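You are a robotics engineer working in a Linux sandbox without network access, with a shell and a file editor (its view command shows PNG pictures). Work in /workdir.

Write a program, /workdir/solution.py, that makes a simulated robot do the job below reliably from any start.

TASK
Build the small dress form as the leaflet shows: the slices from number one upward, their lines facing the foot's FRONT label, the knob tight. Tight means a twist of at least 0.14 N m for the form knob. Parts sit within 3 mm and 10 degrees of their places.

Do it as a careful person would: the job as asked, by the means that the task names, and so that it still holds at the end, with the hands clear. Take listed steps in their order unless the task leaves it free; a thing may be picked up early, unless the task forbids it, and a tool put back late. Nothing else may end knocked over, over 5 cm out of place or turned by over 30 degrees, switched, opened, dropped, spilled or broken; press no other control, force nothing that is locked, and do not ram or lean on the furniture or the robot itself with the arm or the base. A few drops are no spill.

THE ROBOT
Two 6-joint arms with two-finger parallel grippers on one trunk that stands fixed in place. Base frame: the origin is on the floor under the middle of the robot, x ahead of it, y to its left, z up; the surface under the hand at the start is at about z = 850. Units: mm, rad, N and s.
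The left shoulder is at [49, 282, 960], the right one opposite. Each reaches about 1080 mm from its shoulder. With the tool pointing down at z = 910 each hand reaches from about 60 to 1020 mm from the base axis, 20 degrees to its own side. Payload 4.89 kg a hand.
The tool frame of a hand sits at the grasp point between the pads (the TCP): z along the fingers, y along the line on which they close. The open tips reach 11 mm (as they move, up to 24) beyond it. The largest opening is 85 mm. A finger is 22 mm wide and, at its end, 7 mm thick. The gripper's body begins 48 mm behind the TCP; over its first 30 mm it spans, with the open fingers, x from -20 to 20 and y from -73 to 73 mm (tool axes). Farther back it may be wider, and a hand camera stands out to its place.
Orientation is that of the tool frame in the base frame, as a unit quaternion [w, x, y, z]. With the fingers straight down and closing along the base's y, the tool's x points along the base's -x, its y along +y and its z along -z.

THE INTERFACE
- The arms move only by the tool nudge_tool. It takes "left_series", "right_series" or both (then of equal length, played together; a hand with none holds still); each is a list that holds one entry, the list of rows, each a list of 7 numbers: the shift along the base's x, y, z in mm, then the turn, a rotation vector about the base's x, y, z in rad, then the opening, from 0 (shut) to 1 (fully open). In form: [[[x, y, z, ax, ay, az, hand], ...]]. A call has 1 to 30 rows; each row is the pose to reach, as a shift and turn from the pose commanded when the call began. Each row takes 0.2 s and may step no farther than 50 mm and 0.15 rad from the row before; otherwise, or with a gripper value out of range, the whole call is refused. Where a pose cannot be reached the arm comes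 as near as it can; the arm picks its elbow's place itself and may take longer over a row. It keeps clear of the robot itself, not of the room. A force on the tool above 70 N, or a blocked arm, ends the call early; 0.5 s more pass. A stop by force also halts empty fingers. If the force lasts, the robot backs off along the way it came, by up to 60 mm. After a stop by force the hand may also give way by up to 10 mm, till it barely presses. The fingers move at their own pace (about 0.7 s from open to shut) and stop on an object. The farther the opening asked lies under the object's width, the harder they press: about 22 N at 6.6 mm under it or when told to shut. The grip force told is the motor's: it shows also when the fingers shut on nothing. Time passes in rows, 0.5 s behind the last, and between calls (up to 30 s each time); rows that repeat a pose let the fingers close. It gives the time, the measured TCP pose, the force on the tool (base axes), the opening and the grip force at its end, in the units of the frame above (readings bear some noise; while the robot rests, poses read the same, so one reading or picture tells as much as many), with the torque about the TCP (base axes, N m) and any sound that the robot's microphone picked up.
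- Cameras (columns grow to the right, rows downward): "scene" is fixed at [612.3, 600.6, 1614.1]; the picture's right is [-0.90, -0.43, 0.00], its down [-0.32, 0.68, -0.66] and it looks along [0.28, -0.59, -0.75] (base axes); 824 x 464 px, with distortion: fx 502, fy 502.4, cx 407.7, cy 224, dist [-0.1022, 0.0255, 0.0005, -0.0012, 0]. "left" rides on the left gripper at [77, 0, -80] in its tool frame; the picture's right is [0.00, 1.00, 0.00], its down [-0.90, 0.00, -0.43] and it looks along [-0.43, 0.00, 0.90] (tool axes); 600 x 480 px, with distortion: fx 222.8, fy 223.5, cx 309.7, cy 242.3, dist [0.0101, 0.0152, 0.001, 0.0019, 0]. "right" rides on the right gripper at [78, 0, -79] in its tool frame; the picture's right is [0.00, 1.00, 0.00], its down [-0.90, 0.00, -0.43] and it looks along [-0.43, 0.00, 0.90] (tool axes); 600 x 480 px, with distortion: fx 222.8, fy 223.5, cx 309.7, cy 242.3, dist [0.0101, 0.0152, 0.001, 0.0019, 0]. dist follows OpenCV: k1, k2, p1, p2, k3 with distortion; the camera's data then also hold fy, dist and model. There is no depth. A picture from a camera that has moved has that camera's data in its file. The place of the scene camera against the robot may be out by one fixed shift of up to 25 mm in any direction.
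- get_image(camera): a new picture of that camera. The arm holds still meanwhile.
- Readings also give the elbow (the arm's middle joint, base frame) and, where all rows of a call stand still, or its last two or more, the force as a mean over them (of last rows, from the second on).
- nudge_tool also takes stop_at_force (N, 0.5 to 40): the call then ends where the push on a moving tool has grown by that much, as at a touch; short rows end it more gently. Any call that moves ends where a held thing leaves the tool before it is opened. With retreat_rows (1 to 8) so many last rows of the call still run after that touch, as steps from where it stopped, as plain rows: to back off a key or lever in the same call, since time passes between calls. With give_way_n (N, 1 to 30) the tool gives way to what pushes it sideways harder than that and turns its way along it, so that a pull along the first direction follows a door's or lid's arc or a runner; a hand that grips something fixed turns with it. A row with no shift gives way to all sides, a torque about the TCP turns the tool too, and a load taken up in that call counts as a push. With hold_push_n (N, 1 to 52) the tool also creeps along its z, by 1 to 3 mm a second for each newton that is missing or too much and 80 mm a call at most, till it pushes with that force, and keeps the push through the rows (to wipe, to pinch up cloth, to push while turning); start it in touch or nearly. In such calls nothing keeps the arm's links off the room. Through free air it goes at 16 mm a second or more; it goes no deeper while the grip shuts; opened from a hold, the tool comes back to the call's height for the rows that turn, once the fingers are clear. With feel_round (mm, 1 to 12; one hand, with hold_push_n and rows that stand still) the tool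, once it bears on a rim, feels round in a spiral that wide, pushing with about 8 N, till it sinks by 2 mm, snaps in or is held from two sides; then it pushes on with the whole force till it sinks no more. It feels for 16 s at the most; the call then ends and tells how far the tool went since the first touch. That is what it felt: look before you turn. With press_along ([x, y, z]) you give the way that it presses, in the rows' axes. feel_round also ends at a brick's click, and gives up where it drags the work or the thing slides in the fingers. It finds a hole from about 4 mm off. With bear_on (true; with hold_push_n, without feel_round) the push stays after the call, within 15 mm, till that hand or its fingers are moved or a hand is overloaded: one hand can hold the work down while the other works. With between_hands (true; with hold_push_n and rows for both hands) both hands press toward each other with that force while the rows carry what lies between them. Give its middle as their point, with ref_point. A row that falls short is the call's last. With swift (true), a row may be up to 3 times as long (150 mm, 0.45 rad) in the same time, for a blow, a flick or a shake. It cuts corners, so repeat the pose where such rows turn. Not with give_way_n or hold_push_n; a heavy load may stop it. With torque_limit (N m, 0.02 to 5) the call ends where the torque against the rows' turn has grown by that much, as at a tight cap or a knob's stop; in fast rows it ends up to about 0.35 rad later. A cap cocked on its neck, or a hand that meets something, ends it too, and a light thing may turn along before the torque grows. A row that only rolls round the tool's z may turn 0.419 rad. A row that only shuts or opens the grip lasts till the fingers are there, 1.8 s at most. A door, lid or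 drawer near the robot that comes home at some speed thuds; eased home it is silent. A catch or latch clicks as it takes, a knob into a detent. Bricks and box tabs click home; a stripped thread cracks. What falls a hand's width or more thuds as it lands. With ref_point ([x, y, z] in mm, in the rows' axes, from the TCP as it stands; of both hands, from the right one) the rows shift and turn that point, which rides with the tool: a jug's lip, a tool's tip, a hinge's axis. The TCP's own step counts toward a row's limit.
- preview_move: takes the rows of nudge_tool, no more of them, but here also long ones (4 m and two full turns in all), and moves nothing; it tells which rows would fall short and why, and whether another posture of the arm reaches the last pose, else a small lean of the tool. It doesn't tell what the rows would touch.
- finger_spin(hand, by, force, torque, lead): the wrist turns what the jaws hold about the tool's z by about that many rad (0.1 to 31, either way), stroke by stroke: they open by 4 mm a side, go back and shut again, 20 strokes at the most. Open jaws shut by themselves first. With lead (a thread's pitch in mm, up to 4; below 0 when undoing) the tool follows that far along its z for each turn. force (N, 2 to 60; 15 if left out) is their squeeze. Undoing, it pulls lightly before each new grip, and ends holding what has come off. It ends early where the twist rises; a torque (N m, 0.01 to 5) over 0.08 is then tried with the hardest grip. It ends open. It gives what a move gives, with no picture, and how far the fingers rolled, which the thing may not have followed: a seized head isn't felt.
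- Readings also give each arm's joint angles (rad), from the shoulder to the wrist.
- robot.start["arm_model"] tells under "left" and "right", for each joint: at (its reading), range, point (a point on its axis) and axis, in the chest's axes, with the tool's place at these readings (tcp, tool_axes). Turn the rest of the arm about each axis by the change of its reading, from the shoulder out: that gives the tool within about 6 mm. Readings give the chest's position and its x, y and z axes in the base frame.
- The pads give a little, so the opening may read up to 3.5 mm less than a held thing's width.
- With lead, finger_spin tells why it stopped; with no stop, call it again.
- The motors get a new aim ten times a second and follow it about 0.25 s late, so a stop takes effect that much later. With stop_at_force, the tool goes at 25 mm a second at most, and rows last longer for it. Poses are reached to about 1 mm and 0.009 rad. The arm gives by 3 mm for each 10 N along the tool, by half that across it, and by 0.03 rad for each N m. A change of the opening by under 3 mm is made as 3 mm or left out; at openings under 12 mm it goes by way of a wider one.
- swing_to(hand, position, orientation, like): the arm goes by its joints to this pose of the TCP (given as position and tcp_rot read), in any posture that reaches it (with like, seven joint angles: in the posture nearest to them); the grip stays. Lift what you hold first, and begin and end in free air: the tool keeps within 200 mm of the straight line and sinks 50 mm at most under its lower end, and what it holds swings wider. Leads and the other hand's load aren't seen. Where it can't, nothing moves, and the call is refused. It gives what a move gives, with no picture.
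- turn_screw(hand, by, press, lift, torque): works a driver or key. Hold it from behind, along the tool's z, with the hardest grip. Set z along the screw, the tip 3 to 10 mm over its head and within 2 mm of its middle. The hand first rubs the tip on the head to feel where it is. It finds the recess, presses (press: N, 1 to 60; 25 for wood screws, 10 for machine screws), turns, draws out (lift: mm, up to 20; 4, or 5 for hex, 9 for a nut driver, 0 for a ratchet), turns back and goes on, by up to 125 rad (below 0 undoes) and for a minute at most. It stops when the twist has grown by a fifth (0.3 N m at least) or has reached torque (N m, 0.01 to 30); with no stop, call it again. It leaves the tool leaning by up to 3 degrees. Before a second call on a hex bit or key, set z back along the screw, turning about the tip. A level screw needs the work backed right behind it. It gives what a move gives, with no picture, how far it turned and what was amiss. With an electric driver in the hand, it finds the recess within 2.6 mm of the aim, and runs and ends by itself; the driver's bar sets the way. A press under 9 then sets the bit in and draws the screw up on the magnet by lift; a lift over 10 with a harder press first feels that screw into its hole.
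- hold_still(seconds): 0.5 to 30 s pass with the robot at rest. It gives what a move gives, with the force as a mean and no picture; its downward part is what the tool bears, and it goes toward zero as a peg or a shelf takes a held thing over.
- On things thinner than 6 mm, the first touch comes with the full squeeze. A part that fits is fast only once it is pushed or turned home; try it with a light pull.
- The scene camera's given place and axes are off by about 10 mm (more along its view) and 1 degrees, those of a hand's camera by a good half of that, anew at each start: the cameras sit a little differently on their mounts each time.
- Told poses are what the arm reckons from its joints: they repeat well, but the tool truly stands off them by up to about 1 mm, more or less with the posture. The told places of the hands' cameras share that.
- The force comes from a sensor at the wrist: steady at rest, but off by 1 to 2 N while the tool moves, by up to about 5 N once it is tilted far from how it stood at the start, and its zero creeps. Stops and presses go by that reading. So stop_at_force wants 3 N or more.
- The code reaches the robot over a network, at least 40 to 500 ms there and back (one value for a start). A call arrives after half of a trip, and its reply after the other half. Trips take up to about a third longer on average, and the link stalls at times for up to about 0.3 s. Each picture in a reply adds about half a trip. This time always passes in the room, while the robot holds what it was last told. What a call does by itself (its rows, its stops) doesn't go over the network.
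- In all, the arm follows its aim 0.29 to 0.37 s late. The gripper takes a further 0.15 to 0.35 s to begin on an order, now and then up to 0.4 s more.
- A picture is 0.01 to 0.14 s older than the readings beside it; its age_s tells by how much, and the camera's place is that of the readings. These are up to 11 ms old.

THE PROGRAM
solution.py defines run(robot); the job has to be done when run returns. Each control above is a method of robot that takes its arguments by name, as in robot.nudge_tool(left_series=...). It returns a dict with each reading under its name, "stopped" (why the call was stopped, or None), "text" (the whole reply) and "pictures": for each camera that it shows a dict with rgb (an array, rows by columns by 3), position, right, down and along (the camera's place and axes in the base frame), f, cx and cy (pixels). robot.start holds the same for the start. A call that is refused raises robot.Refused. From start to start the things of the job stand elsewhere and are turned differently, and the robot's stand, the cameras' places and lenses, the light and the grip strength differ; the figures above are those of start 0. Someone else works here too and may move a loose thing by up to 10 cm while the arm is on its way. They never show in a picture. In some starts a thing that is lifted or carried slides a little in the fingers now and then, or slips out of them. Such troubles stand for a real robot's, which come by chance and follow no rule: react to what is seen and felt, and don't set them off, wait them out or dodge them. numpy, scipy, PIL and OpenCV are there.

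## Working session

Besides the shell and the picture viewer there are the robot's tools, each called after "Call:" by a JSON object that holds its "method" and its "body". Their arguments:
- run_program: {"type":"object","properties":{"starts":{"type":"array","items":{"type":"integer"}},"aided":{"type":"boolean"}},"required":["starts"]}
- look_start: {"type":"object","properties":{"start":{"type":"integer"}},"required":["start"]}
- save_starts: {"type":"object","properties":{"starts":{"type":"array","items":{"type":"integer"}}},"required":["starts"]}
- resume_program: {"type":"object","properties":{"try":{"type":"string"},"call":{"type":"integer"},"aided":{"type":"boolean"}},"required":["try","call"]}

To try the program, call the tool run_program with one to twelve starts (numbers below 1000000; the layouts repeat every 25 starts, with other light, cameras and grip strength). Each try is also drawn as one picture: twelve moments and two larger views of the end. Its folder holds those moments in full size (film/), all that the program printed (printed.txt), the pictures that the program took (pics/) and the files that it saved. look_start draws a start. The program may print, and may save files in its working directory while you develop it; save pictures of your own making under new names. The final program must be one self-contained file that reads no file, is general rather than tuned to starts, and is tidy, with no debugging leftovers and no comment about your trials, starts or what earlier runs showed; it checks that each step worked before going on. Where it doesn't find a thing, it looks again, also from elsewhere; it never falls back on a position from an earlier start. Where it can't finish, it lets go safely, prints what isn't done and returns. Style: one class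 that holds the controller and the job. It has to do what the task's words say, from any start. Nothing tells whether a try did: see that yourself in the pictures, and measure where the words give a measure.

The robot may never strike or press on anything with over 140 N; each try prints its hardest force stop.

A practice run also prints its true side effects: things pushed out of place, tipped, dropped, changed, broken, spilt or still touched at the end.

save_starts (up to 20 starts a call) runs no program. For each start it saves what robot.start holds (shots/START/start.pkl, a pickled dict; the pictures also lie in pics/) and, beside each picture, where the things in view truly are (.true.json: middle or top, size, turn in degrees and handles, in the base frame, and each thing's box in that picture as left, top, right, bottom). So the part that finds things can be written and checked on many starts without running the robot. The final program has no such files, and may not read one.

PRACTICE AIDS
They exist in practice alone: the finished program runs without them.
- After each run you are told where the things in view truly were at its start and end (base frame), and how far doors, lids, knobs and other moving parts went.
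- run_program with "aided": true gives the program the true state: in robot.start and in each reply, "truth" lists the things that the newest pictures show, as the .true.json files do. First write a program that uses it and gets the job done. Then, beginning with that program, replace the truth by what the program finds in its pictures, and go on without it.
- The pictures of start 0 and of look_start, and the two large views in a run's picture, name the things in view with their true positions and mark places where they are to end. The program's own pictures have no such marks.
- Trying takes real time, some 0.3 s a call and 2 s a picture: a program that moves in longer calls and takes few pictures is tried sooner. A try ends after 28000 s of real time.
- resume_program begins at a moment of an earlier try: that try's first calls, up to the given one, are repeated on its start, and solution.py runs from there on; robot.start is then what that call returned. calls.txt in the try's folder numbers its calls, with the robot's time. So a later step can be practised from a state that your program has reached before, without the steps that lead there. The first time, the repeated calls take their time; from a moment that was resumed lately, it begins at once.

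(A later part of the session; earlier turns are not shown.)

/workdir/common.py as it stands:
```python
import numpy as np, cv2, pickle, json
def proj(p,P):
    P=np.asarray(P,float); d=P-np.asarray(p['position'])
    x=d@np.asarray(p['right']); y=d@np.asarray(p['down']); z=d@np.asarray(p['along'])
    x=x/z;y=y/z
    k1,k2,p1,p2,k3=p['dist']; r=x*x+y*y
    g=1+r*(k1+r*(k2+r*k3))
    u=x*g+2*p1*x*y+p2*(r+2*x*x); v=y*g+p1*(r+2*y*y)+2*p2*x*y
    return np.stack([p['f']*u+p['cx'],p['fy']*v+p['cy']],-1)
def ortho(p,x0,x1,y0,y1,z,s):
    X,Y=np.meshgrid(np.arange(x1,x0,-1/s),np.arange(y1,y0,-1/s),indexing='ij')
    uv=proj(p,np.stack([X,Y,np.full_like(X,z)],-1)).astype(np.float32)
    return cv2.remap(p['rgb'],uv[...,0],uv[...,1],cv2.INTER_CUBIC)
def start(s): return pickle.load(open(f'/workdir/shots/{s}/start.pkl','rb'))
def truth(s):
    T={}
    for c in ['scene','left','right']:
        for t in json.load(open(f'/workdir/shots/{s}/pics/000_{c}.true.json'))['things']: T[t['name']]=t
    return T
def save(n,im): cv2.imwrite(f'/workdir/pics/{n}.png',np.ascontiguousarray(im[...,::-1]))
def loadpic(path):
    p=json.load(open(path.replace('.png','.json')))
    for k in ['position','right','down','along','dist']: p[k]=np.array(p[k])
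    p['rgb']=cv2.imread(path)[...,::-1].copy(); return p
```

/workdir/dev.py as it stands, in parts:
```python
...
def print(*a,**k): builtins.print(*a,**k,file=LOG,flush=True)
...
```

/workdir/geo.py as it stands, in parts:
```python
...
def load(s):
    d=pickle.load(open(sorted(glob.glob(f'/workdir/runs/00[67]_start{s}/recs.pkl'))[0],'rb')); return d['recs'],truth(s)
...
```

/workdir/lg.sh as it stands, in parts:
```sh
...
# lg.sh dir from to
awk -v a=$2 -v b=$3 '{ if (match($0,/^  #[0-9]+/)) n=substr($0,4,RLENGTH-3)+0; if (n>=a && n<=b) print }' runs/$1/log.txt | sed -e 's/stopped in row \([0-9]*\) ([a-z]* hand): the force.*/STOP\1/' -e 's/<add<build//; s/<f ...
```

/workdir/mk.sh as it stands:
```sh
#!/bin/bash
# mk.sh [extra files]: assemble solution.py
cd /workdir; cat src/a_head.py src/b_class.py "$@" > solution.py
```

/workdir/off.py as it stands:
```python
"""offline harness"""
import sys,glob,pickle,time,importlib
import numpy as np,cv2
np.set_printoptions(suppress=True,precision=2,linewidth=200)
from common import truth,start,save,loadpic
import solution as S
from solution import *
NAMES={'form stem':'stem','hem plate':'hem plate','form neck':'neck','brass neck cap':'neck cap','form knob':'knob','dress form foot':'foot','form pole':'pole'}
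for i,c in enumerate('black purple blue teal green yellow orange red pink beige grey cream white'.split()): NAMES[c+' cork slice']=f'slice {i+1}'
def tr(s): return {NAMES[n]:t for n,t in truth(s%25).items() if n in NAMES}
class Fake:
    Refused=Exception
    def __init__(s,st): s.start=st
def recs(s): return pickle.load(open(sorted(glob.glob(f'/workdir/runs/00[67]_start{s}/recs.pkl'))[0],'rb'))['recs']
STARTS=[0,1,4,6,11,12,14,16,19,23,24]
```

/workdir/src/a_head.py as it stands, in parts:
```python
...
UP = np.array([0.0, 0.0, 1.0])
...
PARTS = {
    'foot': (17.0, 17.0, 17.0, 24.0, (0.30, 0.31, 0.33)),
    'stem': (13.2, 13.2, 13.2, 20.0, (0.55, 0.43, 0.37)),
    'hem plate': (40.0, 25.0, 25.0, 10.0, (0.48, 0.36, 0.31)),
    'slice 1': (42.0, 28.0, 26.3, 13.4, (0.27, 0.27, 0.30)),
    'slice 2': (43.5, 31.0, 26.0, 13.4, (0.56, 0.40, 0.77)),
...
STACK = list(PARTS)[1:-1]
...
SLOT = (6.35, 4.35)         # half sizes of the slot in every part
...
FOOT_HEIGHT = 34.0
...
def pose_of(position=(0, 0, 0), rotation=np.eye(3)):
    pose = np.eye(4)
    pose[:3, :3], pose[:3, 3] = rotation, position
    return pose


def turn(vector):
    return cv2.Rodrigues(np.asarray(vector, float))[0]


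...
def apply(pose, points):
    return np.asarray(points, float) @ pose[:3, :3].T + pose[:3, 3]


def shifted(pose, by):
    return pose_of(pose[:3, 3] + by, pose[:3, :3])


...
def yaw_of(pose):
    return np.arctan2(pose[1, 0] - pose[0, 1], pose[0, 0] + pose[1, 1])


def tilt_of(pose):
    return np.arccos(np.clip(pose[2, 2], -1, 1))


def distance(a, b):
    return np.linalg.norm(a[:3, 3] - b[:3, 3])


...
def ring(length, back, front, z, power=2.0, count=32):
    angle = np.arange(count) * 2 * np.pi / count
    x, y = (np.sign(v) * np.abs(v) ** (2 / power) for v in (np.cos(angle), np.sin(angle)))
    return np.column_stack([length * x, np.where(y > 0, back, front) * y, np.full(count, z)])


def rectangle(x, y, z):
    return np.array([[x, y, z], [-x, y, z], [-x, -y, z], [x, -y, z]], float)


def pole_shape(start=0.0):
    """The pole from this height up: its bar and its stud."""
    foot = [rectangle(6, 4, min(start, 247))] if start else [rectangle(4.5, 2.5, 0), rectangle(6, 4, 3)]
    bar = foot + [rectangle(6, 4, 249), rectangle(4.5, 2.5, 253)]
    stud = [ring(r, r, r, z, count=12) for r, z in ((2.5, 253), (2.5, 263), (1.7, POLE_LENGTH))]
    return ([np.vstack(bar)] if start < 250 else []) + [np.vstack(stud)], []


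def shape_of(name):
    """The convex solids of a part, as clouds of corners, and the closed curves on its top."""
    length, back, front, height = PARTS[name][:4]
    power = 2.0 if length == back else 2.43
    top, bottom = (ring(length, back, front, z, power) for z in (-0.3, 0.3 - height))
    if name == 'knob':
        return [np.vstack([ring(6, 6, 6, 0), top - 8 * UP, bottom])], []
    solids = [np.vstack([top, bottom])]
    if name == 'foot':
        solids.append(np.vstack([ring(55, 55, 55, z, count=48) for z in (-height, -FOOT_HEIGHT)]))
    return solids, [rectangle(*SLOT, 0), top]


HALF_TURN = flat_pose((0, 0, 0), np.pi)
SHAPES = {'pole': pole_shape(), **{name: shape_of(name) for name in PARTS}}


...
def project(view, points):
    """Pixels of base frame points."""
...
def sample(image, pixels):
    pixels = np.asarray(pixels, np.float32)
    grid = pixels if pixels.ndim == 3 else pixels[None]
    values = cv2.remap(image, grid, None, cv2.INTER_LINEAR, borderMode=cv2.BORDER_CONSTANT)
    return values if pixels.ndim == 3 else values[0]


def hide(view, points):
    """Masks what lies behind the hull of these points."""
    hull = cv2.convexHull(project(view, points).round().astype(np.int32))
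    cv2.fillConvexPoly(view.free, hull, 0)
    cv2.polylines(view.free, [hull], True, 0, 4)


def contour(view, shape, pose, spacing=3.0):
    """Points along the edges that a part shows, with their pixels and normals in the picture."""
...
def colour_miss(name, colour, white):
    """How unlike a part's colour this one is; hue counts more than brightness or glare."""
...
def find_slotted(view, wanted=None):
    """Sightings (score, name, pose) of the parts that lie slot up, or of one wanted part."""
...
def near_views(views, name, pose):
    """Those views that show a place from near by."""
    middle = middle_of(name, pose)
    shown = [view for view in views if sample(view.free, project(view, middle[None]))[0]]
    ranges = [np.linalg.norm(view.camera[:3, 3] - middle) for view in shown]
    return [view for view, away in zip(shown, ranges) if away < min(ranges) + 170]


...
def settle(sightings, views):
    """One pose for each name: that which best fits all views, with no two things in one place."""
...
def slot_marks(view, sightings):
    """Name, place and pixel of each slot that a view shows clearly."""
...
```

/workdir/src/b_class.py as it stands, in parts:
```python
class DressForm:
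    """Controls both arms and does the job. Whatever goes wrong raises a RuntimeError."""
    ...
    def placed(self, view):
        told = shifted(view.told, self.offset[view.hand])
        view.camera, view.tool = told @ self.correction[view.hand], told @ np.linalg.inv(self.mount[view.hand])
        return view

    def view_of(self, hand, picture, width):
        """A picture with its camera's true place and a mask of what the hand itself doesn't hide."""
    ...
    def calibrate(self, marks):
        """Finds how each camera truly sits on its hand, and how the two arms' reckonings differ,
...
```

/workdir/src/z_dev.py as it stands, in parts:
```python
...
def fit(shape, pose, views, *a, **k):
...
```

View /workdir/pics/a.png

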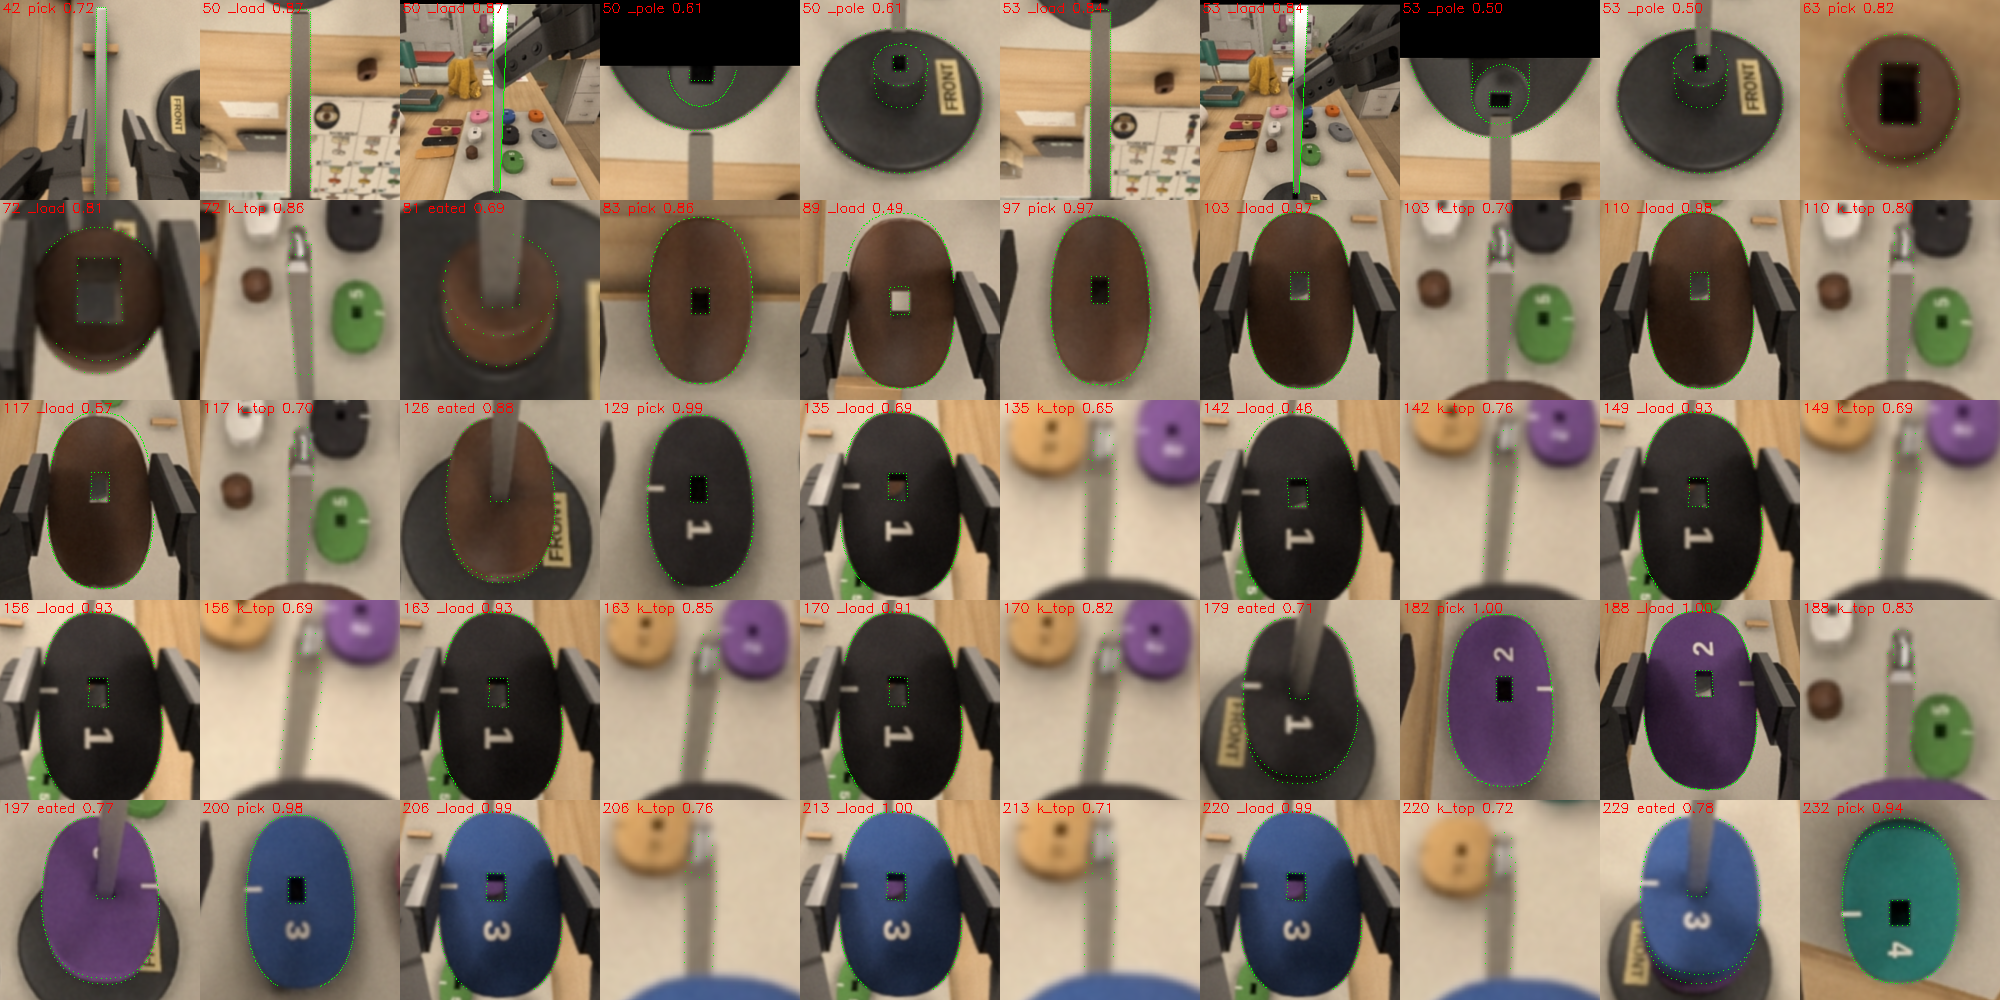

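```bash
cd /workdir && ls -l --time-style=full-iso runs/021_start4 runs/021_start0 | awk '{print $7,$9}' | cut -c1-8,19- | paste -sd' '; python3 - <<'E'
from off import *
import os
F=[f for f in sorted(glob.glob('runs/021_start0/pics/*.png')) if 'scene' not in f]
print(len(F),[os.path.basename(f) for f in F[20:30]])
ims=[]
for f in F[21:25]:
    im=loadpic(f); c=project(DressForm(Fake(start(0))).view_of('left' if 'left' in f else 'right',im,85),np.array([855,-80,875.])).astype(int)
    a=np.pad(im['rgb'],((100,100),(100,100),(0,0)))[c[1]+20:c[1]+180,c[0]+20:c[0]+180]
    ims.append(cv2.resize((255*(a/255)**0.5).astype(np.uint8),None,fx=4,fy=4,interpolation=cv2.INTER_CUBIC))
save('a',np.hstack(ims[1:]))
E
```

```text
    00:00:00 calls.txt 01:32:46 film 00:00:00 film.png 01:31:51 fits.png 01:31:51 log.txt 01:31:28 pics 01:31:51 printed.txt 00:47:19 solution.py 00:54:26 state_126.pkl 00:57:30 state_179.pkl 00:58:48 state_197.pkl 01:01:04 state_229.pkl 01:01:28 state_237.pkl 01:03:08 state_279.pkl 01:05:33 state_310.pkl 01:07:40 state_335.pkl 01:10:13 state_365.pkl 01:11:22 state_383.pkl 00:49:07 state_40.pkl 01:12:55 state_401.pkl 01:16:07 state_447.pkl 01:17:36 state_465.pkl 01:18:26 state_483.pkl 01:21:22 state_532.pkl 00:50:20 state_58.pkl 01:23:18 state_580.pkl 01:26:33 state_629.pkl 01:28:27 state_676.pkl 00:51:54 state_81.pkl       00:00:00 calls.txt 00:50:40 film 00:00:00 film.png 00:50:32 fits.png 00:50:32 log.txt 00:50:04 pics 00:50:32 printed.txt 00:47:20 solution.py 00:49:10 state_40.pkl 00:50:11 state_55.pkl
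165 ['054_right.png', '063_right.png', '064_left.png', '066_right.png', '068_left.png', '081_left.png', '092_left.png', '102_left.png', '105_left.png', '112_left.png']
```

View /workdir/pics/a.png

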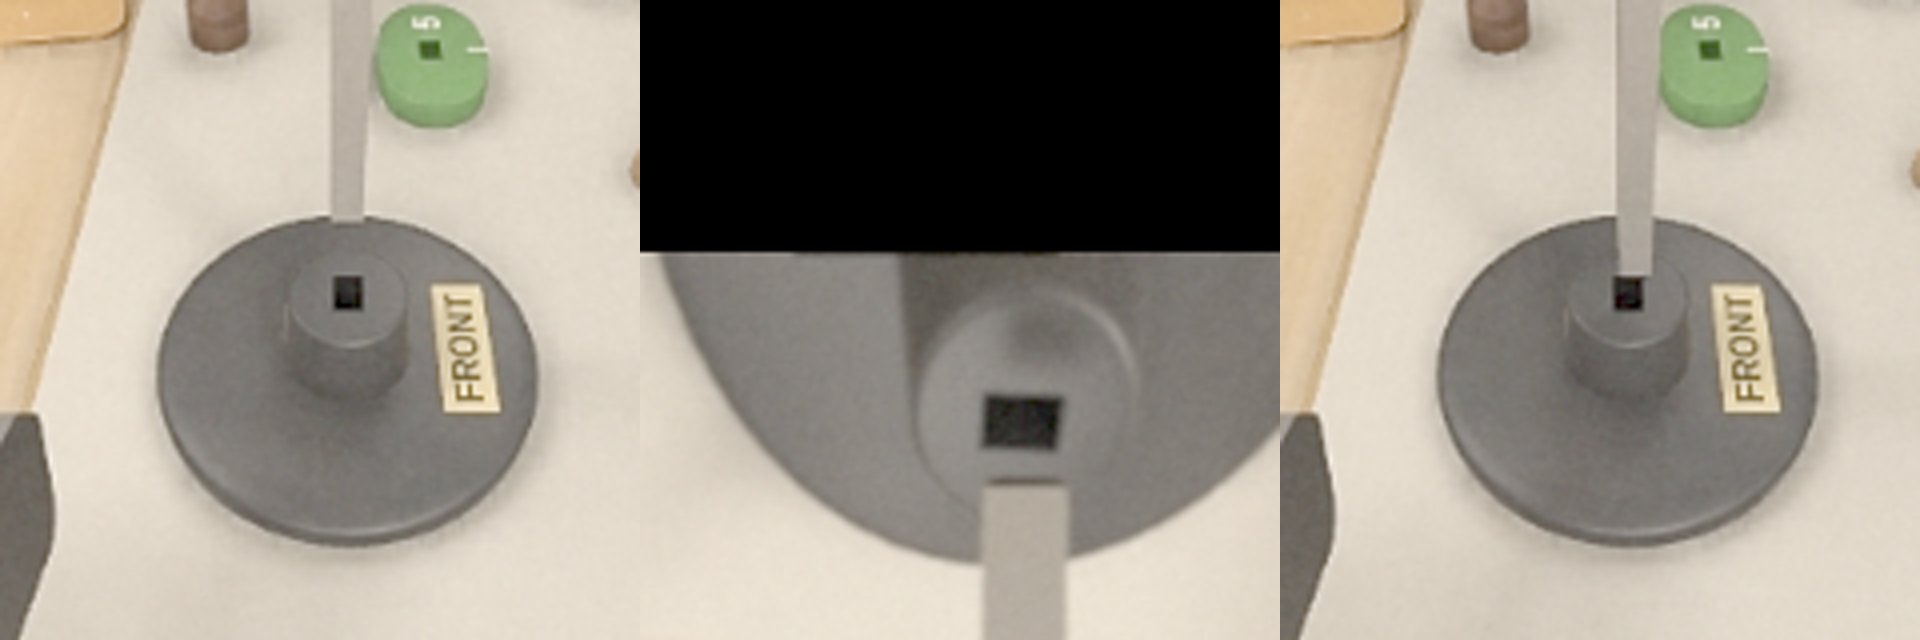

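```bash
cd /workdir && ./mk.sh && cat > t15.py <<'E'
from off import *
from multiprocessing import Pool
cv2.setNumThreads(1)
def one(s):
    d=DressForm(Fake(start(s)))
    V=[d.view_of(r['h'],r['pic'],85) for r in recs(s)]
    A=[find_slotted(v) for v in V]; cams=[v.camera for v in V]
    d.calibrate([m for v,a in zip(V,A) for m in slot_marks(v,a)])
    si=[(sc,n,d.placed(v).camera@np.linalg.inv(c)@p) for v,c,a in zip(V,cams,A) for sc,n,p in a]
    return d.correction,d.offset,settle(si,V)
if __name__=='__main__': pickle.dump(dict(zip(STARTS,Pool(2).map(one,STARTS))),open('cal2.pkl','wb'))
E
OMP_NUM_THREADS=1 python3 t15.py; cat > t16.py <<'E'
from off import *
cal=pickle.load(open('cal2.pkl','rb')); W={}
for s in STARTS[:8]:
    d=DressForm(Fake(start(s))); d.correction,d.offset,C=cal[s]
    W[s]=([d.view_of(r['h'],r['pic'],85) for r in recs(s)],C)
def ev(name,shape):
    o=[]
    for s,(V,C) in W.items():
        if name not in C or tilt_of(C[name])>0.01: continue
        p,sh=fit(shape,C[name],near_views(V,name,C[name]),(3,3,3,.001,.001,.05),(3,2,1.5,1.5)); o.append((p[2,3]-C[name][2,3]+0.3,sh))
    return np.mean(o,0)
def slab(l,b,f,top,h,p,e,g,e2,g2,n=32):
    return np.vstack([ring(l-i,b-i,f-i,top-z,p,n) for i,z in ((e,0),(0,g),(0,h-g2),(e2,h))])
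if __name__=='__main__':
  for R,e,g,e2,g2 in [(55,0,0,0,0),(55,2,2,0,0),(55,2,2,1,1),(55,2,2,2,2),(55,3,3,1,1),(55,3,3,2,2),(55,1.5,1.5,1.5,1.5),(54.5,2,2,1,1),(54,0,0,0,0),(55,4,3,1,1)]:
    sol,cur=SHAPES['foot']; print('foot',R,e,g,e2,g2,ev('foot',([sol[0],slab(R,R,R,-24,10,2,e,g,e2,g2,48)],cur)))
  for grow,e,g,e2,g2,ci,cz in [(0,0,.3,0,.3,0,.3),(0,1,1,1,1,0,.3),(0,1,1,1,1,.3,.3),(0,1,1,1,1,0,1),(0,1,1,1,1,.5,.5),(0,1.5,1.5,1.5,1.5,.5,.5),(0,.7,.7,.7,.7,.3,.3),(0,1,1,2,2,.5,.5),(0,2,2,2,2,.7,.7),(0,1,1,1,1,1,0)]:
    r=[]
    for n in ['slice 2','slice 3','slice 6','slice 8','slice 9','slice 11','stem','hem plate','neck','neck cap']:
        l,b,f,h=PARTS[n][:4]; p=2 if l==b else 2.43
        r.append(ev(n,([slab(l,b,f,0,h,p,e,g,e2,g2)],[rectangle(*SLOT,0),ring(l-ci,b-ci,f-ci,-cz,p)])))
    r=np.array(r); print((e,g,e2,g2,ci,cz),'slices',r[:6].mean(0),'others',r[6:].T.ravel())
E
OMP_NUM_THREADS=1 python3 t16.py
```

```text
foot 55 0 0 0 0 [-1.18  0.64]
foot 55 2 2 0 0 [-0.15  0.68]
foot 55 2 2 1 1 [-0.33  0.65]
foot 55 2 2 2 2 [-0.31  0.57]
foot 55 3 3 1 1 [0.15 0.58]
foot 55 3 3 2 2 [0.27 0.51]
foot 55 1.5 1.5 1.5 1.5 [-0.62  0.63]
foot 54.5 2 2 1 1 [-0.04  0.52]
foot 54 0 0 0 0 [-0.84  0.55]
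foot 55 4 3 1 1 [0.39 0.55]
(0, 0.3, 0, 0.3, 0, 0.3) slices [-0.67  0.86] others [-0.17 -0.39 -0.48  1.3   0.86  0.78  0.68  0.88]
(1, 1, 1, 1, 0, 0.3) slices [-0.06  0.88] others [ 0.28  0.08 -0.85  1.63  0.91  0.83  0.66  0.79]
(1, 1, 1, 1, 0.3, 0.3) slices [0.35 0.87] others [ 0.38  0.25 -0.7   1.84  0.91  0.83  0.66  0.8 ]
(1, 1, 1, 1, 0, 1) slices [0.25 0.89] others [ 0.54  0.4  -0.86  1.95  0.93  0.85  0.64  0.78]
(1, 1, 1, 1, 0.5, 0.5) slices [0.68 0.84] others [ 0.52  0.47 -0.6   2.03  0.91  0.82  0.66  0.78]
(1.5, 1.5, 1.5, 1.5, 0.5, 0.5) slices [1.   0.84] others [0.69 0.67 0.28 2.19 0.89 0.81 0.75 0.75]
(0.7, 0.7, 0.7, 0.7, 0.3, 0.3) slices [0.17 0.87] others [ 0.23  0.1  -0.82  1.74  0.91  0.83  0.66  0.83]
(1, 1, 2, 2, 0.5, 0.5) slices [0.79 0.84] others [0.54 0.47 0.12 2.   0.88 0.8  0.73 0.76]
(2, 2, 2, 2, 0.7, 0.7) slices [1.68 0.8 ] others [ 0.97  1.07 -0.44  2.5   0.83  0.74  0.61  0.69]
(1, 1, 1, 1, 1, 0) slices [0.9  0.73] others [0.49 0.52 0.24 2.07 0.89 0.77 0.72 0.73]
```

```bash
cd /workdir && python3 - <<'E'
s=open('src/a_head.py').read()
def sub(a,b,new):
    global s
    i=s.index(a); j=s.index(b,i) if b else len(s)
    s=s[:i]+new+s[j:]
sub("def shape_of(name):","HALF_TURN",'''def shape_of(name):
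    """The convex solids of a part, as clouds of corners, and the closed curves on its top."""
    length, back, front, height = PARTS[name][:4]

    def rings(*levels):
        return np.vstack([ring(length - inset, back - inset, front - inset, -depth, 2.0 if length == back else 2.43)
                          for inset, depth in levels])
    if name == 'knob':
        return [rings((7.3, 0), (0, 8.3), (0, height))], []
    solids = [rings((1, 0), (0, 1), (0, height - 1), (1, height))]
    if name == 'foot':
        solids.append(np.vstack([ring(r, r, r, z, count=48) for r, z in ((53, -height), (55, -height - 2), (55, -FOOT_HEIGHT))]))
    return solids, [rectangle(*SLOT, 0), rings((0, 0.6))]


''')
open('src/a_head.py','w').write(s)
E
./mk.sh; cat > t17.py <<'E'
from off import *
import re,os
run='runs/021_start0'
st=pickle.load(open(run+'/state_483.pkl','rb')); d=object.__new__(DressForm); vars(d).update(st)
log=open(run+'/log.txt').read().split('\n')
F=[f for f in sorted(glob.glob(run+'/pics/*.png')) if not os.path.basename(f).startswith('000')]
k=-1; name=None; w=85
order=['foot',*STACK]
def seat(n): return d.things['foot'] if n=='foot' else d.seat(n)
for l in log:
    if ' pic ' in l: k+=1
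    if l.startswith('== add'): name=l[7:l.index(' #')]
    m=re.search(r' w ([\d.]+)',l)
    if m: w=float(m[1])
    if 'fit is_seated' in l and k<len(F):
        v=d.view_of('left' if 'left' in F[k] else 'right',loadpic(F[k]),w); i=order.index(name); o=[]
        hide(v,apply(d.seat('pole'),np.vstack(pole_shape(seat(name)[2,3]-869+8)[0])))
        for n in order[i-1:i+2]:
            p,sh=fit(([],SHAPES[n][1][1:]),seat(n),[v],(1.5,1.5,.05,.005,.005,.05),(3,2,1.5))
            px=project(v,apply(p,SHAPES[n][1][1]*(0.8,0.8,0))); c=np.median(sample(v.image,px)[sample(v.free,px)>0],axis=0)
            p2,sh2=fit(SHAPES[n],seat(n),[v],(1.5,1.5,.05,.005,.005,.05),(3,2,1.5))
            o.append(f'{sh:.2f} {sh2:.2f} c{colour_miss(n,c,v.white):.2f}')
        print(name,' | '.join(o),v.white.round())
E
python3 t17.py
```

```text
stem 0.52 0.69 c0.21 | 0.78 0.85 c0.13 | 0.09 0.10 c0.20 [202. 185. 162.]
hem plate 0.11 0.11 c0.16 | 0.86 0.89 c0.05 | 0.23 0.23 c0.30 [186. 170. 149.]
slice 1 0.39 0.29 c0.32 | 0.79 0.82 c0.05 | 0.34 0.38 c0.44 [203. 185. 160.]
slice 2 0.30 0.24 c0.39 | 0.91 0.86 c0.06 | 0.45 0.48 c0.44 [194. 177. 154.]
slice 3 0.44 0.44 c0.46 | 0.80 0.79 c0.04 | 0.19 0.35 c0.40 [224. 204. 177.]
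slice 4 0.89 0.87 c0.06 | 0.57 0.62 c0.39 | 0.12 0.10 c0.69 [208. 190. 167.]
slice 4 0.63 0.59 c0.37 | 0.79 0.81 c0.09 | 0.22 0.43 c0.63 [183. 167. 145.]
slice 5 0.40 0.52 c0.66 | 0.53 0.63 c0.09 | 0.18 0.19 c0.69 [218. 198. 172.]
slice 6 0.56 0.59 c0.76 | 0.69 0.76 c0.11 | 0.14 0.15 c0.28 [192. 176. 153.]
slice 7 0.26 0.37 c0.33 | 0.60 0.64 c0.07 | 0.12 0.13 c0.50 [229. 208. 180.]
slice 8 0.44 0.36 c0.52 | 0.76 0.68 c0.10 | 0.16 0.19 c0.21 [192. 175. 153.]
slice 9 0.18 0.15 c0.59 | 0.60 0.62 c0.05 | 0.12 0.24 c0.34 [212. 191. 166.]
slice 10 0.40 0.44 c0.37 | 0.46 0.56 c0.06 | 0.24 0.36 c0.41 [192. 176. 153.]
slice 11 0.49 0.47 c0.37 | 0.55 0.53 c0.05 | 0.32 0.36 c0.25 [218. 198. 172.]
slice 12 0.76 0.59 c0.04 | 0.45 0.31 c0.23 | 0.11 0.11 c0.23 [191. 174. 152.]
slice 12 0.74 0.57 c0.04 | 0.29 0.30 c0.24 | 0.08 0.09 c0.23 [182. 166. 145.]
```

```bash
cd /workdir && python3 - <<'E'
import json,glob,collections
c=collections.defaultdict(collections.Counter)
for f in glob.glob('**/*.true.json',recursive=True):
    for t in json.load(open(f))['things']:
        if any(k in t['name'] for k in ('form','hem','neck','grey')): c[t['name']][(tuple(t['size']),tuple(t.get('foot_top_z',())),t.get('tilt'))]+=1
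for n in c: print(n,c[n].most_common(5))
E
grep -o "form neck middle [^;]*" -r runs/*/printed.txt runs/*/*.txt 2>/dev/null | sort | uniq | head; python3 - <<'E'
import os; os.chdir('/workdir')
from off import *
cal=pickle.load(open('cal2.pkl','rb')); rows=[]
for n in ('neck','neck cap','knob'):
  ims=[]
  for s in (0,6,12,16,19):
    d=DressForm(Fake(start(s))); d.correction,d.offset,C=cal[s]
    if n not in C: C[n]=pickle.load(open('det.pkl','rb'))[s][0][n]
    V=near_views([d.view_of(r['h'],r['pic'],85) for r in recs(s)],n,C[n])
    V.sort(key=lambda v:(v.camera[2,3]-870)/distance(v.camera,C[n])+distance(v.camera,C[n])/600)
    for v in V[:2]:
        q=contour(v,SHAPES[n],C[n],1.5)[1]; c=(q.min(0)+q.max(0))/2; z=min(8,200/(np.ptp(q,axis=0).max()+14))
        M=np.array([[z,0,100-z*c[0]],[0,z,100-z*c[1]]]); im=cv2.warpAffine(v.image,M,(200,200),flags=cv2.INTER_CUBIC).clip(0,255).astype(np.uint8)
        for p in q: im[tuple(np.clip((M@[*p,1]).round().astype(int),0,199)[::-1])]=(0,0,255)
        ims.append(im)
  rows.append(np.hstack((ims+[0*im]*10)[:10]))
save('a',np.vstack(rows))
E
```

```text
form pole [(((12.0, 8.0, 264.0), (871.0, 879.0), 90), 75)]
form stem [(((27.0, 27.0, 20.0), (850.0, 870.0), 0), 51), (((27.0, 27.0, 20.0), (859.0, 879.0), 0), 21), (((27.0, 27.0, 20.0), (845.0, 882.0), 90), 3)]
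hem plate [(((80.0, 50.0, 10.0), (859.0, 869.0), 0), 72), (((80.0, 50.0, 10.0), (849.0, 877.0), 12), 3)]
grey cork slice [(((84.0, 50.0, 13.0), (859.0, 872.0), 0), 75)]
```

View /workdir/pics/a.png

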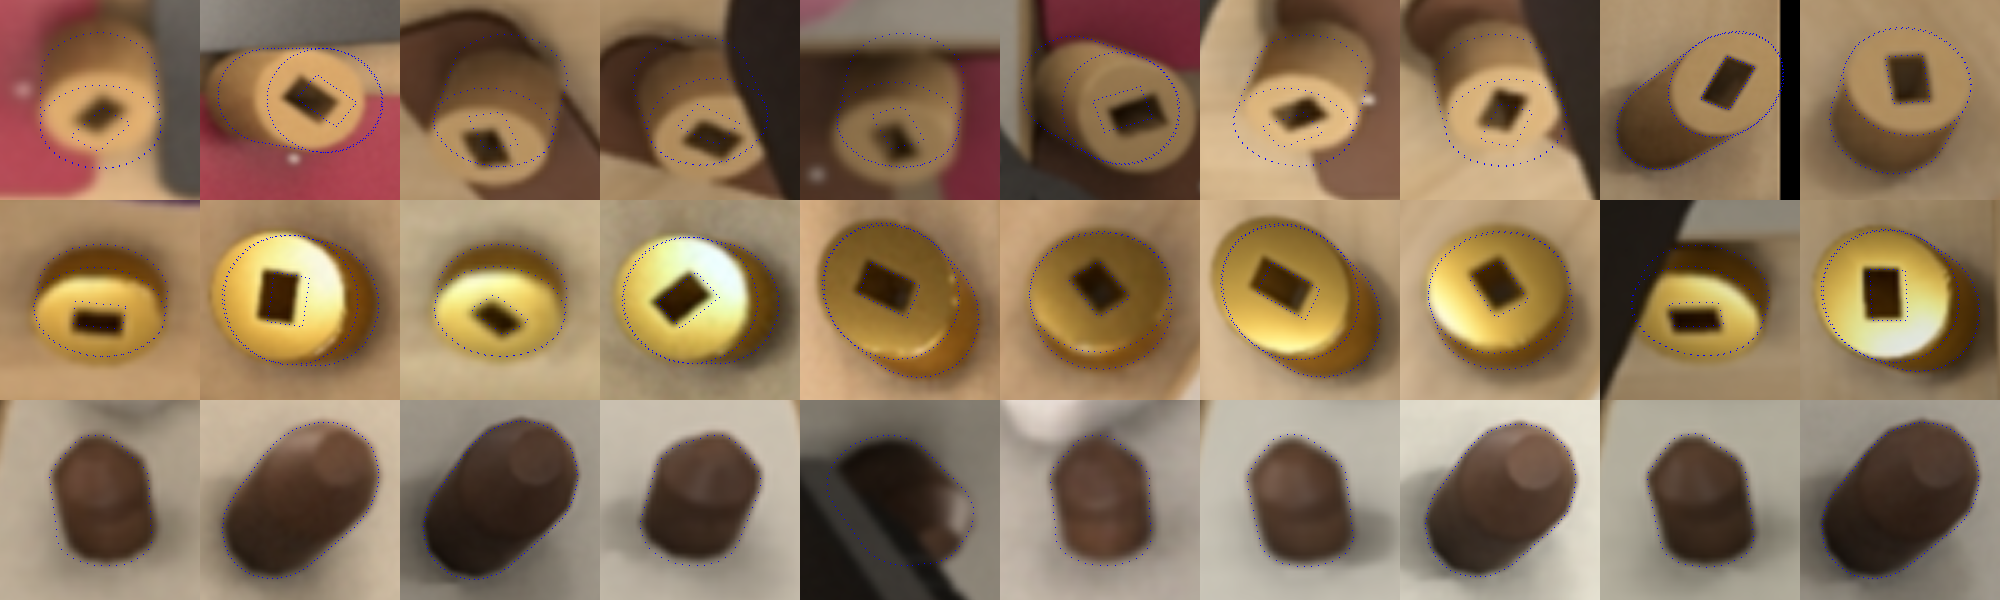

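```bash
cd /workdir && cat > t18.py <<'E'
from t16 import *
def ev2(name,shape,dz):
    o=[]
    for s,(V,C) in W.items():
        if name not in C: continue
        g=shifted(C[name],dz*UP); NV=near_views(V,name,g)
        p,sh=fit(shape,g,NV,(5,5,4,.1,.1,.1),(5,4,3,2,2)); p,sh=fit(shape,p,NV,(3,3,3,.1,.1,.1),(2,1.5,1.5)); o.append((p[2,3],sh,np.degrees(tilt_of(p))))
    return np.array(o)
def body(rt,rb,h,c=1): return ([np.vstack([ring(r,r,r,-z) for r,z in ((rt-c,0),(rt,c),(rb,h-c),(rb-c,h))])],[rectangle(*SLOT,0),ring(rt,rt,rt,-0.6*c)])
for rt,rb,h in [(14.8,14.8,24),(14,14,24),(14.4,14.4,24),(14,15,24),(13.5,15,24),(14,14,22),(13.5,13.5,24),(15,14,24)]:
    o=ev2('neck',body(rt,rb,h,.5),5); print('neck',rt,rb,h,o[:,1].mean().round(2),o[:,0].round(1),o[:,2].round())
for rt,rb,h,c in [(16.7,16.7,8,.5),(16.7,16.7,10,.5),(16,16,8,.5),(16,16,10,.5),(17,17,10,.5),(16.5,16.5,9,.3),(16,17,8,.3),(17,17,8,.3),(17,17,8,1),(17.5,17.5,8,.3)]:
    o=ev2('neck cap',body(rt,rb,h,c),1); print('cap',rt,rb,h,c,o[:,1].mean().round(2),o[:,0].round(1))
E
OMP_NUM_THREADS=1 python3 t18.py
```

```text
neck 14.8 14.8 24 0.51 [878.2 870.8 869.9 872.3 869.5 869.9 878.2] [ 4. 34.  2. 14.  2.  2.  6.]
neck 14 14 24 0.53 [878.8 871.5 870.3 872.4 870.7 869.8 878.9] [ 3. 33.  1.  3.  2.  0.  7.]
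neck 14.4 14.4 24 0.54 [878.3 870.8 870.1 872.2 870.1 869.8 878.9] [ 3. 33.  0. 14.  1.  1.  6.]
neck 14 15 24 0.52 [879.  870.5 870.2 872.3 870.6 869.8 879.1] [ 0. 33.  1.  3.  2.  0.  6.]
neck 13.5 15 24 0.5 [879.7 870.9 870.6 873.5 870.9 869.7 879.7] [ 2. 32.  4.  2.  5.  3.  5.]
neck 14 14 22 0.53 [877.4 869.4 870.2 870.3 870.8 869.7 877.1] [ 8. 41.  1.  7.  2.  0. 10.]
neck 13.5 13.5 24 0.49 [879.5 871.9 870.5 871.8 871.5 869.8 878.9] [ 3. 32.  4.  3.  4.  2.  6.]
neck 15 14 24 0.53 [877.6 870.9 870.  872.1 869.3 869.9 877.9] [ 7. 34.  3. 12.  2.  3.  9.]
cap 16.7 16.7 8 0.5 0.86 [859.8 867.3 858.5 859.3 867.3 858.4 858.6 859.3]
cap 16.7 16.7 10 0.5 0.91 [859.9 867.3 858.6 859.4 867.7 858.7 858.9 859.6]
cap 16 16 8 0.5 0.73 [860.3 868.  858.7 859.3 867.4 858.9 859.1 860.1]
cap 16 16 10 0.5 0.85 [860.5 867.9 859.1 859.3 867.9 859.1 859.2 860. ]
cap 17 17 10 0.5 0.87 [859.6 866.7 858.4 859.1 867.4 858.4 858.7 859.4]
cap 16.5 16.5 9 0.3 0.9 [859.9 867.6 858.6 859.5 867.6 858.6 858.8 859.5]
cap 16 17 8 0.3 0.87 [859.8 867.7 858.6 859.5 867.6 858.7 858.9 859.8]
cap 17 17 8 0.3 0.87 [859.4 866.8 858.3 858.9 867.  858.3 858.4 859.1]
cap 17 17 8 1 0.82 [859.9 867.3 858.6 859.3 867.3 858.5 858.7 859.5]
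cap 17.5 17.5 8 0.3 0.81 [858.9 865.7 858.2 858.3 866.8 858.  858.2 858.8]
```

```bash
cd /workdir && cat > t19.py <<'E'
from t16 import *
def body(rt,rb,h,c=1): return ([np.vstack([ring(r,r,r,-z) for r,z in ((rt-c,0),(rt,c),(rb,h-c),(rb-c,h))])],[rectangle(*SLOT,0),ring(rt,rt,rt,-0.6*c)])
for s in STARTS[8:]:
    d=DressForm(Fake(start(s))); d.correction,d.offset,C=cal[s]
    W[s]=([d.view_of(r['h'],r['pic'],85) for r in recs(s)],C)
rows=[]
for s,(V,C) in W.items():
    if 'neck' not in C: print(s,'none'); continue
    NV=near_views(V,'neck',C['neck']); res=[]
    for r,h in product((14,14.8),(16,18,20,22,24)):
        sh_=body(r,r,h,.5); best=(None,0)
        for dz in (-3,0,3,6):
          for ax in [np.zeros(3),*ring(.25,.25,.25,0,count=4)]:
            g=pose_of(C['neck'][:3,3]+dz*UP,turn(ax)@turn(yaw_of(C['neck'])*UP))
            p,sh=fit(sh_,g,NV,(5,5,4,.15,.15,.1),(5,4,3,2,2)); best=max(best,fit(sh_,p,NV,(3,3,3,.1,.1,.1),(2,1.5,1.5)),key=lambda x:x[1])
        res.append((best[1],r,h,best[0],sh_))
    sh,r,h,p,sh_=max(res,key=lambda x:x[0]); print(s,len(NV),np.array([x[0] for x in res]),r,h,p[:3,3],round(np.degrees(tilt_of(p))),flush=True)
    NV.sort(key=lambda v:distance(v.camera,p)); ims=[]
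    for v in NV[:2]:
        q=contour(v,sh_,p,1.5)[1]; c=(q.min(0)+q.max(0))/2; z=min(8,200/(np.ptp(q,axis=0).max()+14))
        M=np.array([[z,0,100-z*c[0]],[0,z,100-z*c[1]]]); im=cv2.warpAffine(v.image,M,(200,200),flags=cv2.INTER_CUBIC).clip(0,255).astype(np.uint8)
        for x in q: im[tuple(np.clip((M@[*x,1]).round().astype(int),0,199)[::-1])]=(0,0,255)
        ims.append(im)
    rows.append(np.vstack((ims+[0*im])[:2]))
save('a',np.hstack(rows))
E
OMP_NUM_THREADS=1 python3 t19.py
```

```text
0 7 [0.86 0.84 0.79 0.81 0.81 0.9  0.8  0.85 0.86 0.82] 14.8 16 [ 988.47 -364.96  870.5 ] 1
1 7 [0.68 0.68 0.65 0.64 0.61 0.7  0.68 0.67 0.66 0.64] 14.8 16 [ 964.69 -210.87  869.72] 24
4 none
6 5 [0.91 0.86 0.83 0.85 0.84 0.9  0.8  0.84 0.8  0.79] 14 16 [ 953.15 -299.62  870.31] 1
11 8 [0.61 0.6  0.57 0.58 0.56 0.64 0.55 0.58 0.57 0.55] 14.8 16 [958.31 -87.65 865.36] 2
12 6 [0.8  0.8  0.78 0.76 0.78 0.85 0.82 0.78 0.8  0.77] 14.8 16 [ 967.45 -414.13  869.69] 1
14 6 [0.66 0.65 0.59 0.59 0.58 0.65 0.58 0.57 0.59 0.57] 14 16 [1013.06 -148.24  869.67] 1
16 5 [0.86 0.8  0.78 0.77 0.8  0.82 0.72 0.76 0.75 0.74] 14 16 [ 949.19 -308.39  870.48] 1
19 6 [0.73 0.67 0.6  0.62 0.6  0.69 0.59 0.56 0.57 0.55] 14 16 [1001.32 -121.34  865.88] 0
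23 8 [0.57 0.53 0.53 0.53 0.53 0.56 0.51 0.52 0.51 0.52] 14 16 [ 942.37 -354.13  870.1 ] 2
24 7 [0.85 0.81 0.74 0.76 0.79 0.9  0.79 0.78 0.82 0.81] 14.8 16 [ 960.5  -230.2   869.58] 1
```

View /workdir/pics/a.png

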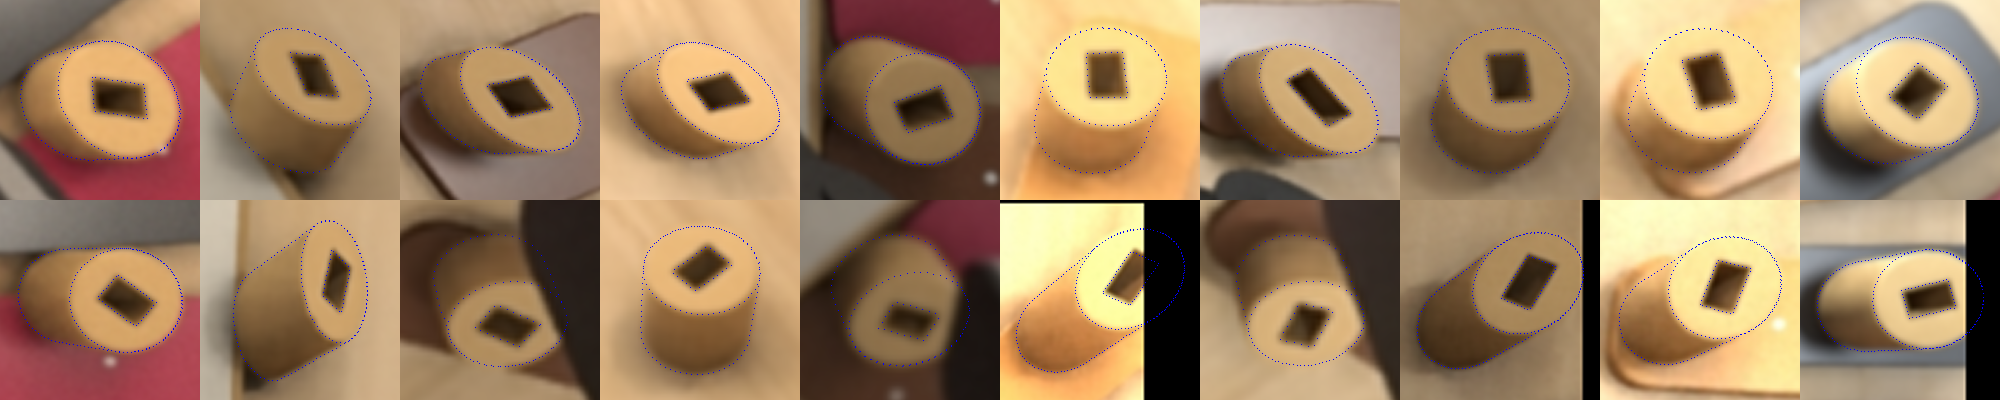

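```bash
cd /workdir && cat > t20.py <<'E'
from t16 import *
det=pickle.load(open('det.pkl','rb'))
def ev3(lv):
    shape=([np.vstack([ring(r,r,r,-z) for r,z in lv])],[]); o=[]
    for s,(V,C) in W.items():
        g=det[s][0]['knob']; g=pose_of((*g[:2,3],859+lv[-1][1]))
        p,sh=fit(shape,g,near_views(V,'knob',g),(3,3,3,.001,.001,.001),(4,3,2,1.5,1.5)); o.append((p[2,3]-g[2,3],sh))
    return np.median(o,0)
for lv in [((6,0),(13.3,8.3),(13.3,26)),((6,0),(13.3,8.3),(13.3,24)),((6,0),(13,7),(13,24)),((6,0),(13,7),(12,24)),((5.5,0),(13,7),(13,13),(11,24)),((6,0),(12.8,7),(12.8,14),(12,24)),((6,0),(13,6),(13,14),(11,24)),((6,0),(13,8),(13,14),(12,24)),((5,0),(13,7),(13,14),(12,24)),((6,0),(12.5,7),(12.5,24)),((6,0),(13.3,7),(13.3,14),(12,24))]: print(lv,ev3(lv))
ims=[]
for f in sorted(glob.glob('runs/01[56]_start1/pics/*_left.png'))[-8:]: print(f)
E
OMP_NUM_THREADS=1 python3 t20.py; ls runs/01[0-6]_start1/pics | head -40 | paste -sd' '; cat runs/016_start1/printed.txt | tail -30 | cut -c1-200
```

```text
((6, 0), (13.3, 8.3), (13.3, 26)) [-0.67  0.97]
((6, 0), (13.3, 8.3), (13.3, 24)) [1.31 0.98]
((6, 0), (13, 7), (13, 24)) [0.92 0.99]
((6, 0), (13, 7), (12, 24)) [0.98 0.74]
((5.5, 0), (13, 7), (13, 13), (11, 24)) [1.03 0.63]
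((6, 0), (12.8, 7), (12.8, 14), (12, 24)) [1.24 0.7 ]
((6, 0), (13, 6), (13, 14), (11, 24)) [0.02 0.67]
((6, 0), (13, 8), (13, 14), (12, 24)) [1.54 0.67]
((5, 0), (13, 7), (13, 14), (12, 24)) [1.07 0.75]
((6, 0), (12.5, 7), (12.5, 24)) [1.64 0.74]
((6, 0), (13.3, 7), (13.3, 14), (12, 24)) [0.27 0.83]
runs/016_start1/pics/257_left.png
runs/016_start1/pics/263_left.png
runs/016_start1/pics/270_left.png
runs/016_start1/pics/276_left.png
runs/016_start1/pics/283_left.png
runs/016_start1/pics/289_left.png
runs/016_start1/pics/291_left.png
runs/016_start1/pics/295_left.png
runs/010_start1/pics: 123_left.json 123_left.png 126_left.json 126_left.png 131_left.json 131_left.png 132_right.json 132_right.png 135_left.json 135_left.png 137_left.json 137_left.png 138_right.json 138_right.png 140_left.json 140_left.png 145_left.json 145_left.png 147_left.json 147_left.png 152_left.json 152_left.png 154_left.json 154_left.png 158_left.json 158_left.png 161_left.json 161_left.png 165_left.json 165_left.png 167_left.json 167_left.png 172_left.json 172_left.png 174_left.json 174_left.png 178_left.json 178_left.png 181_left.json
```

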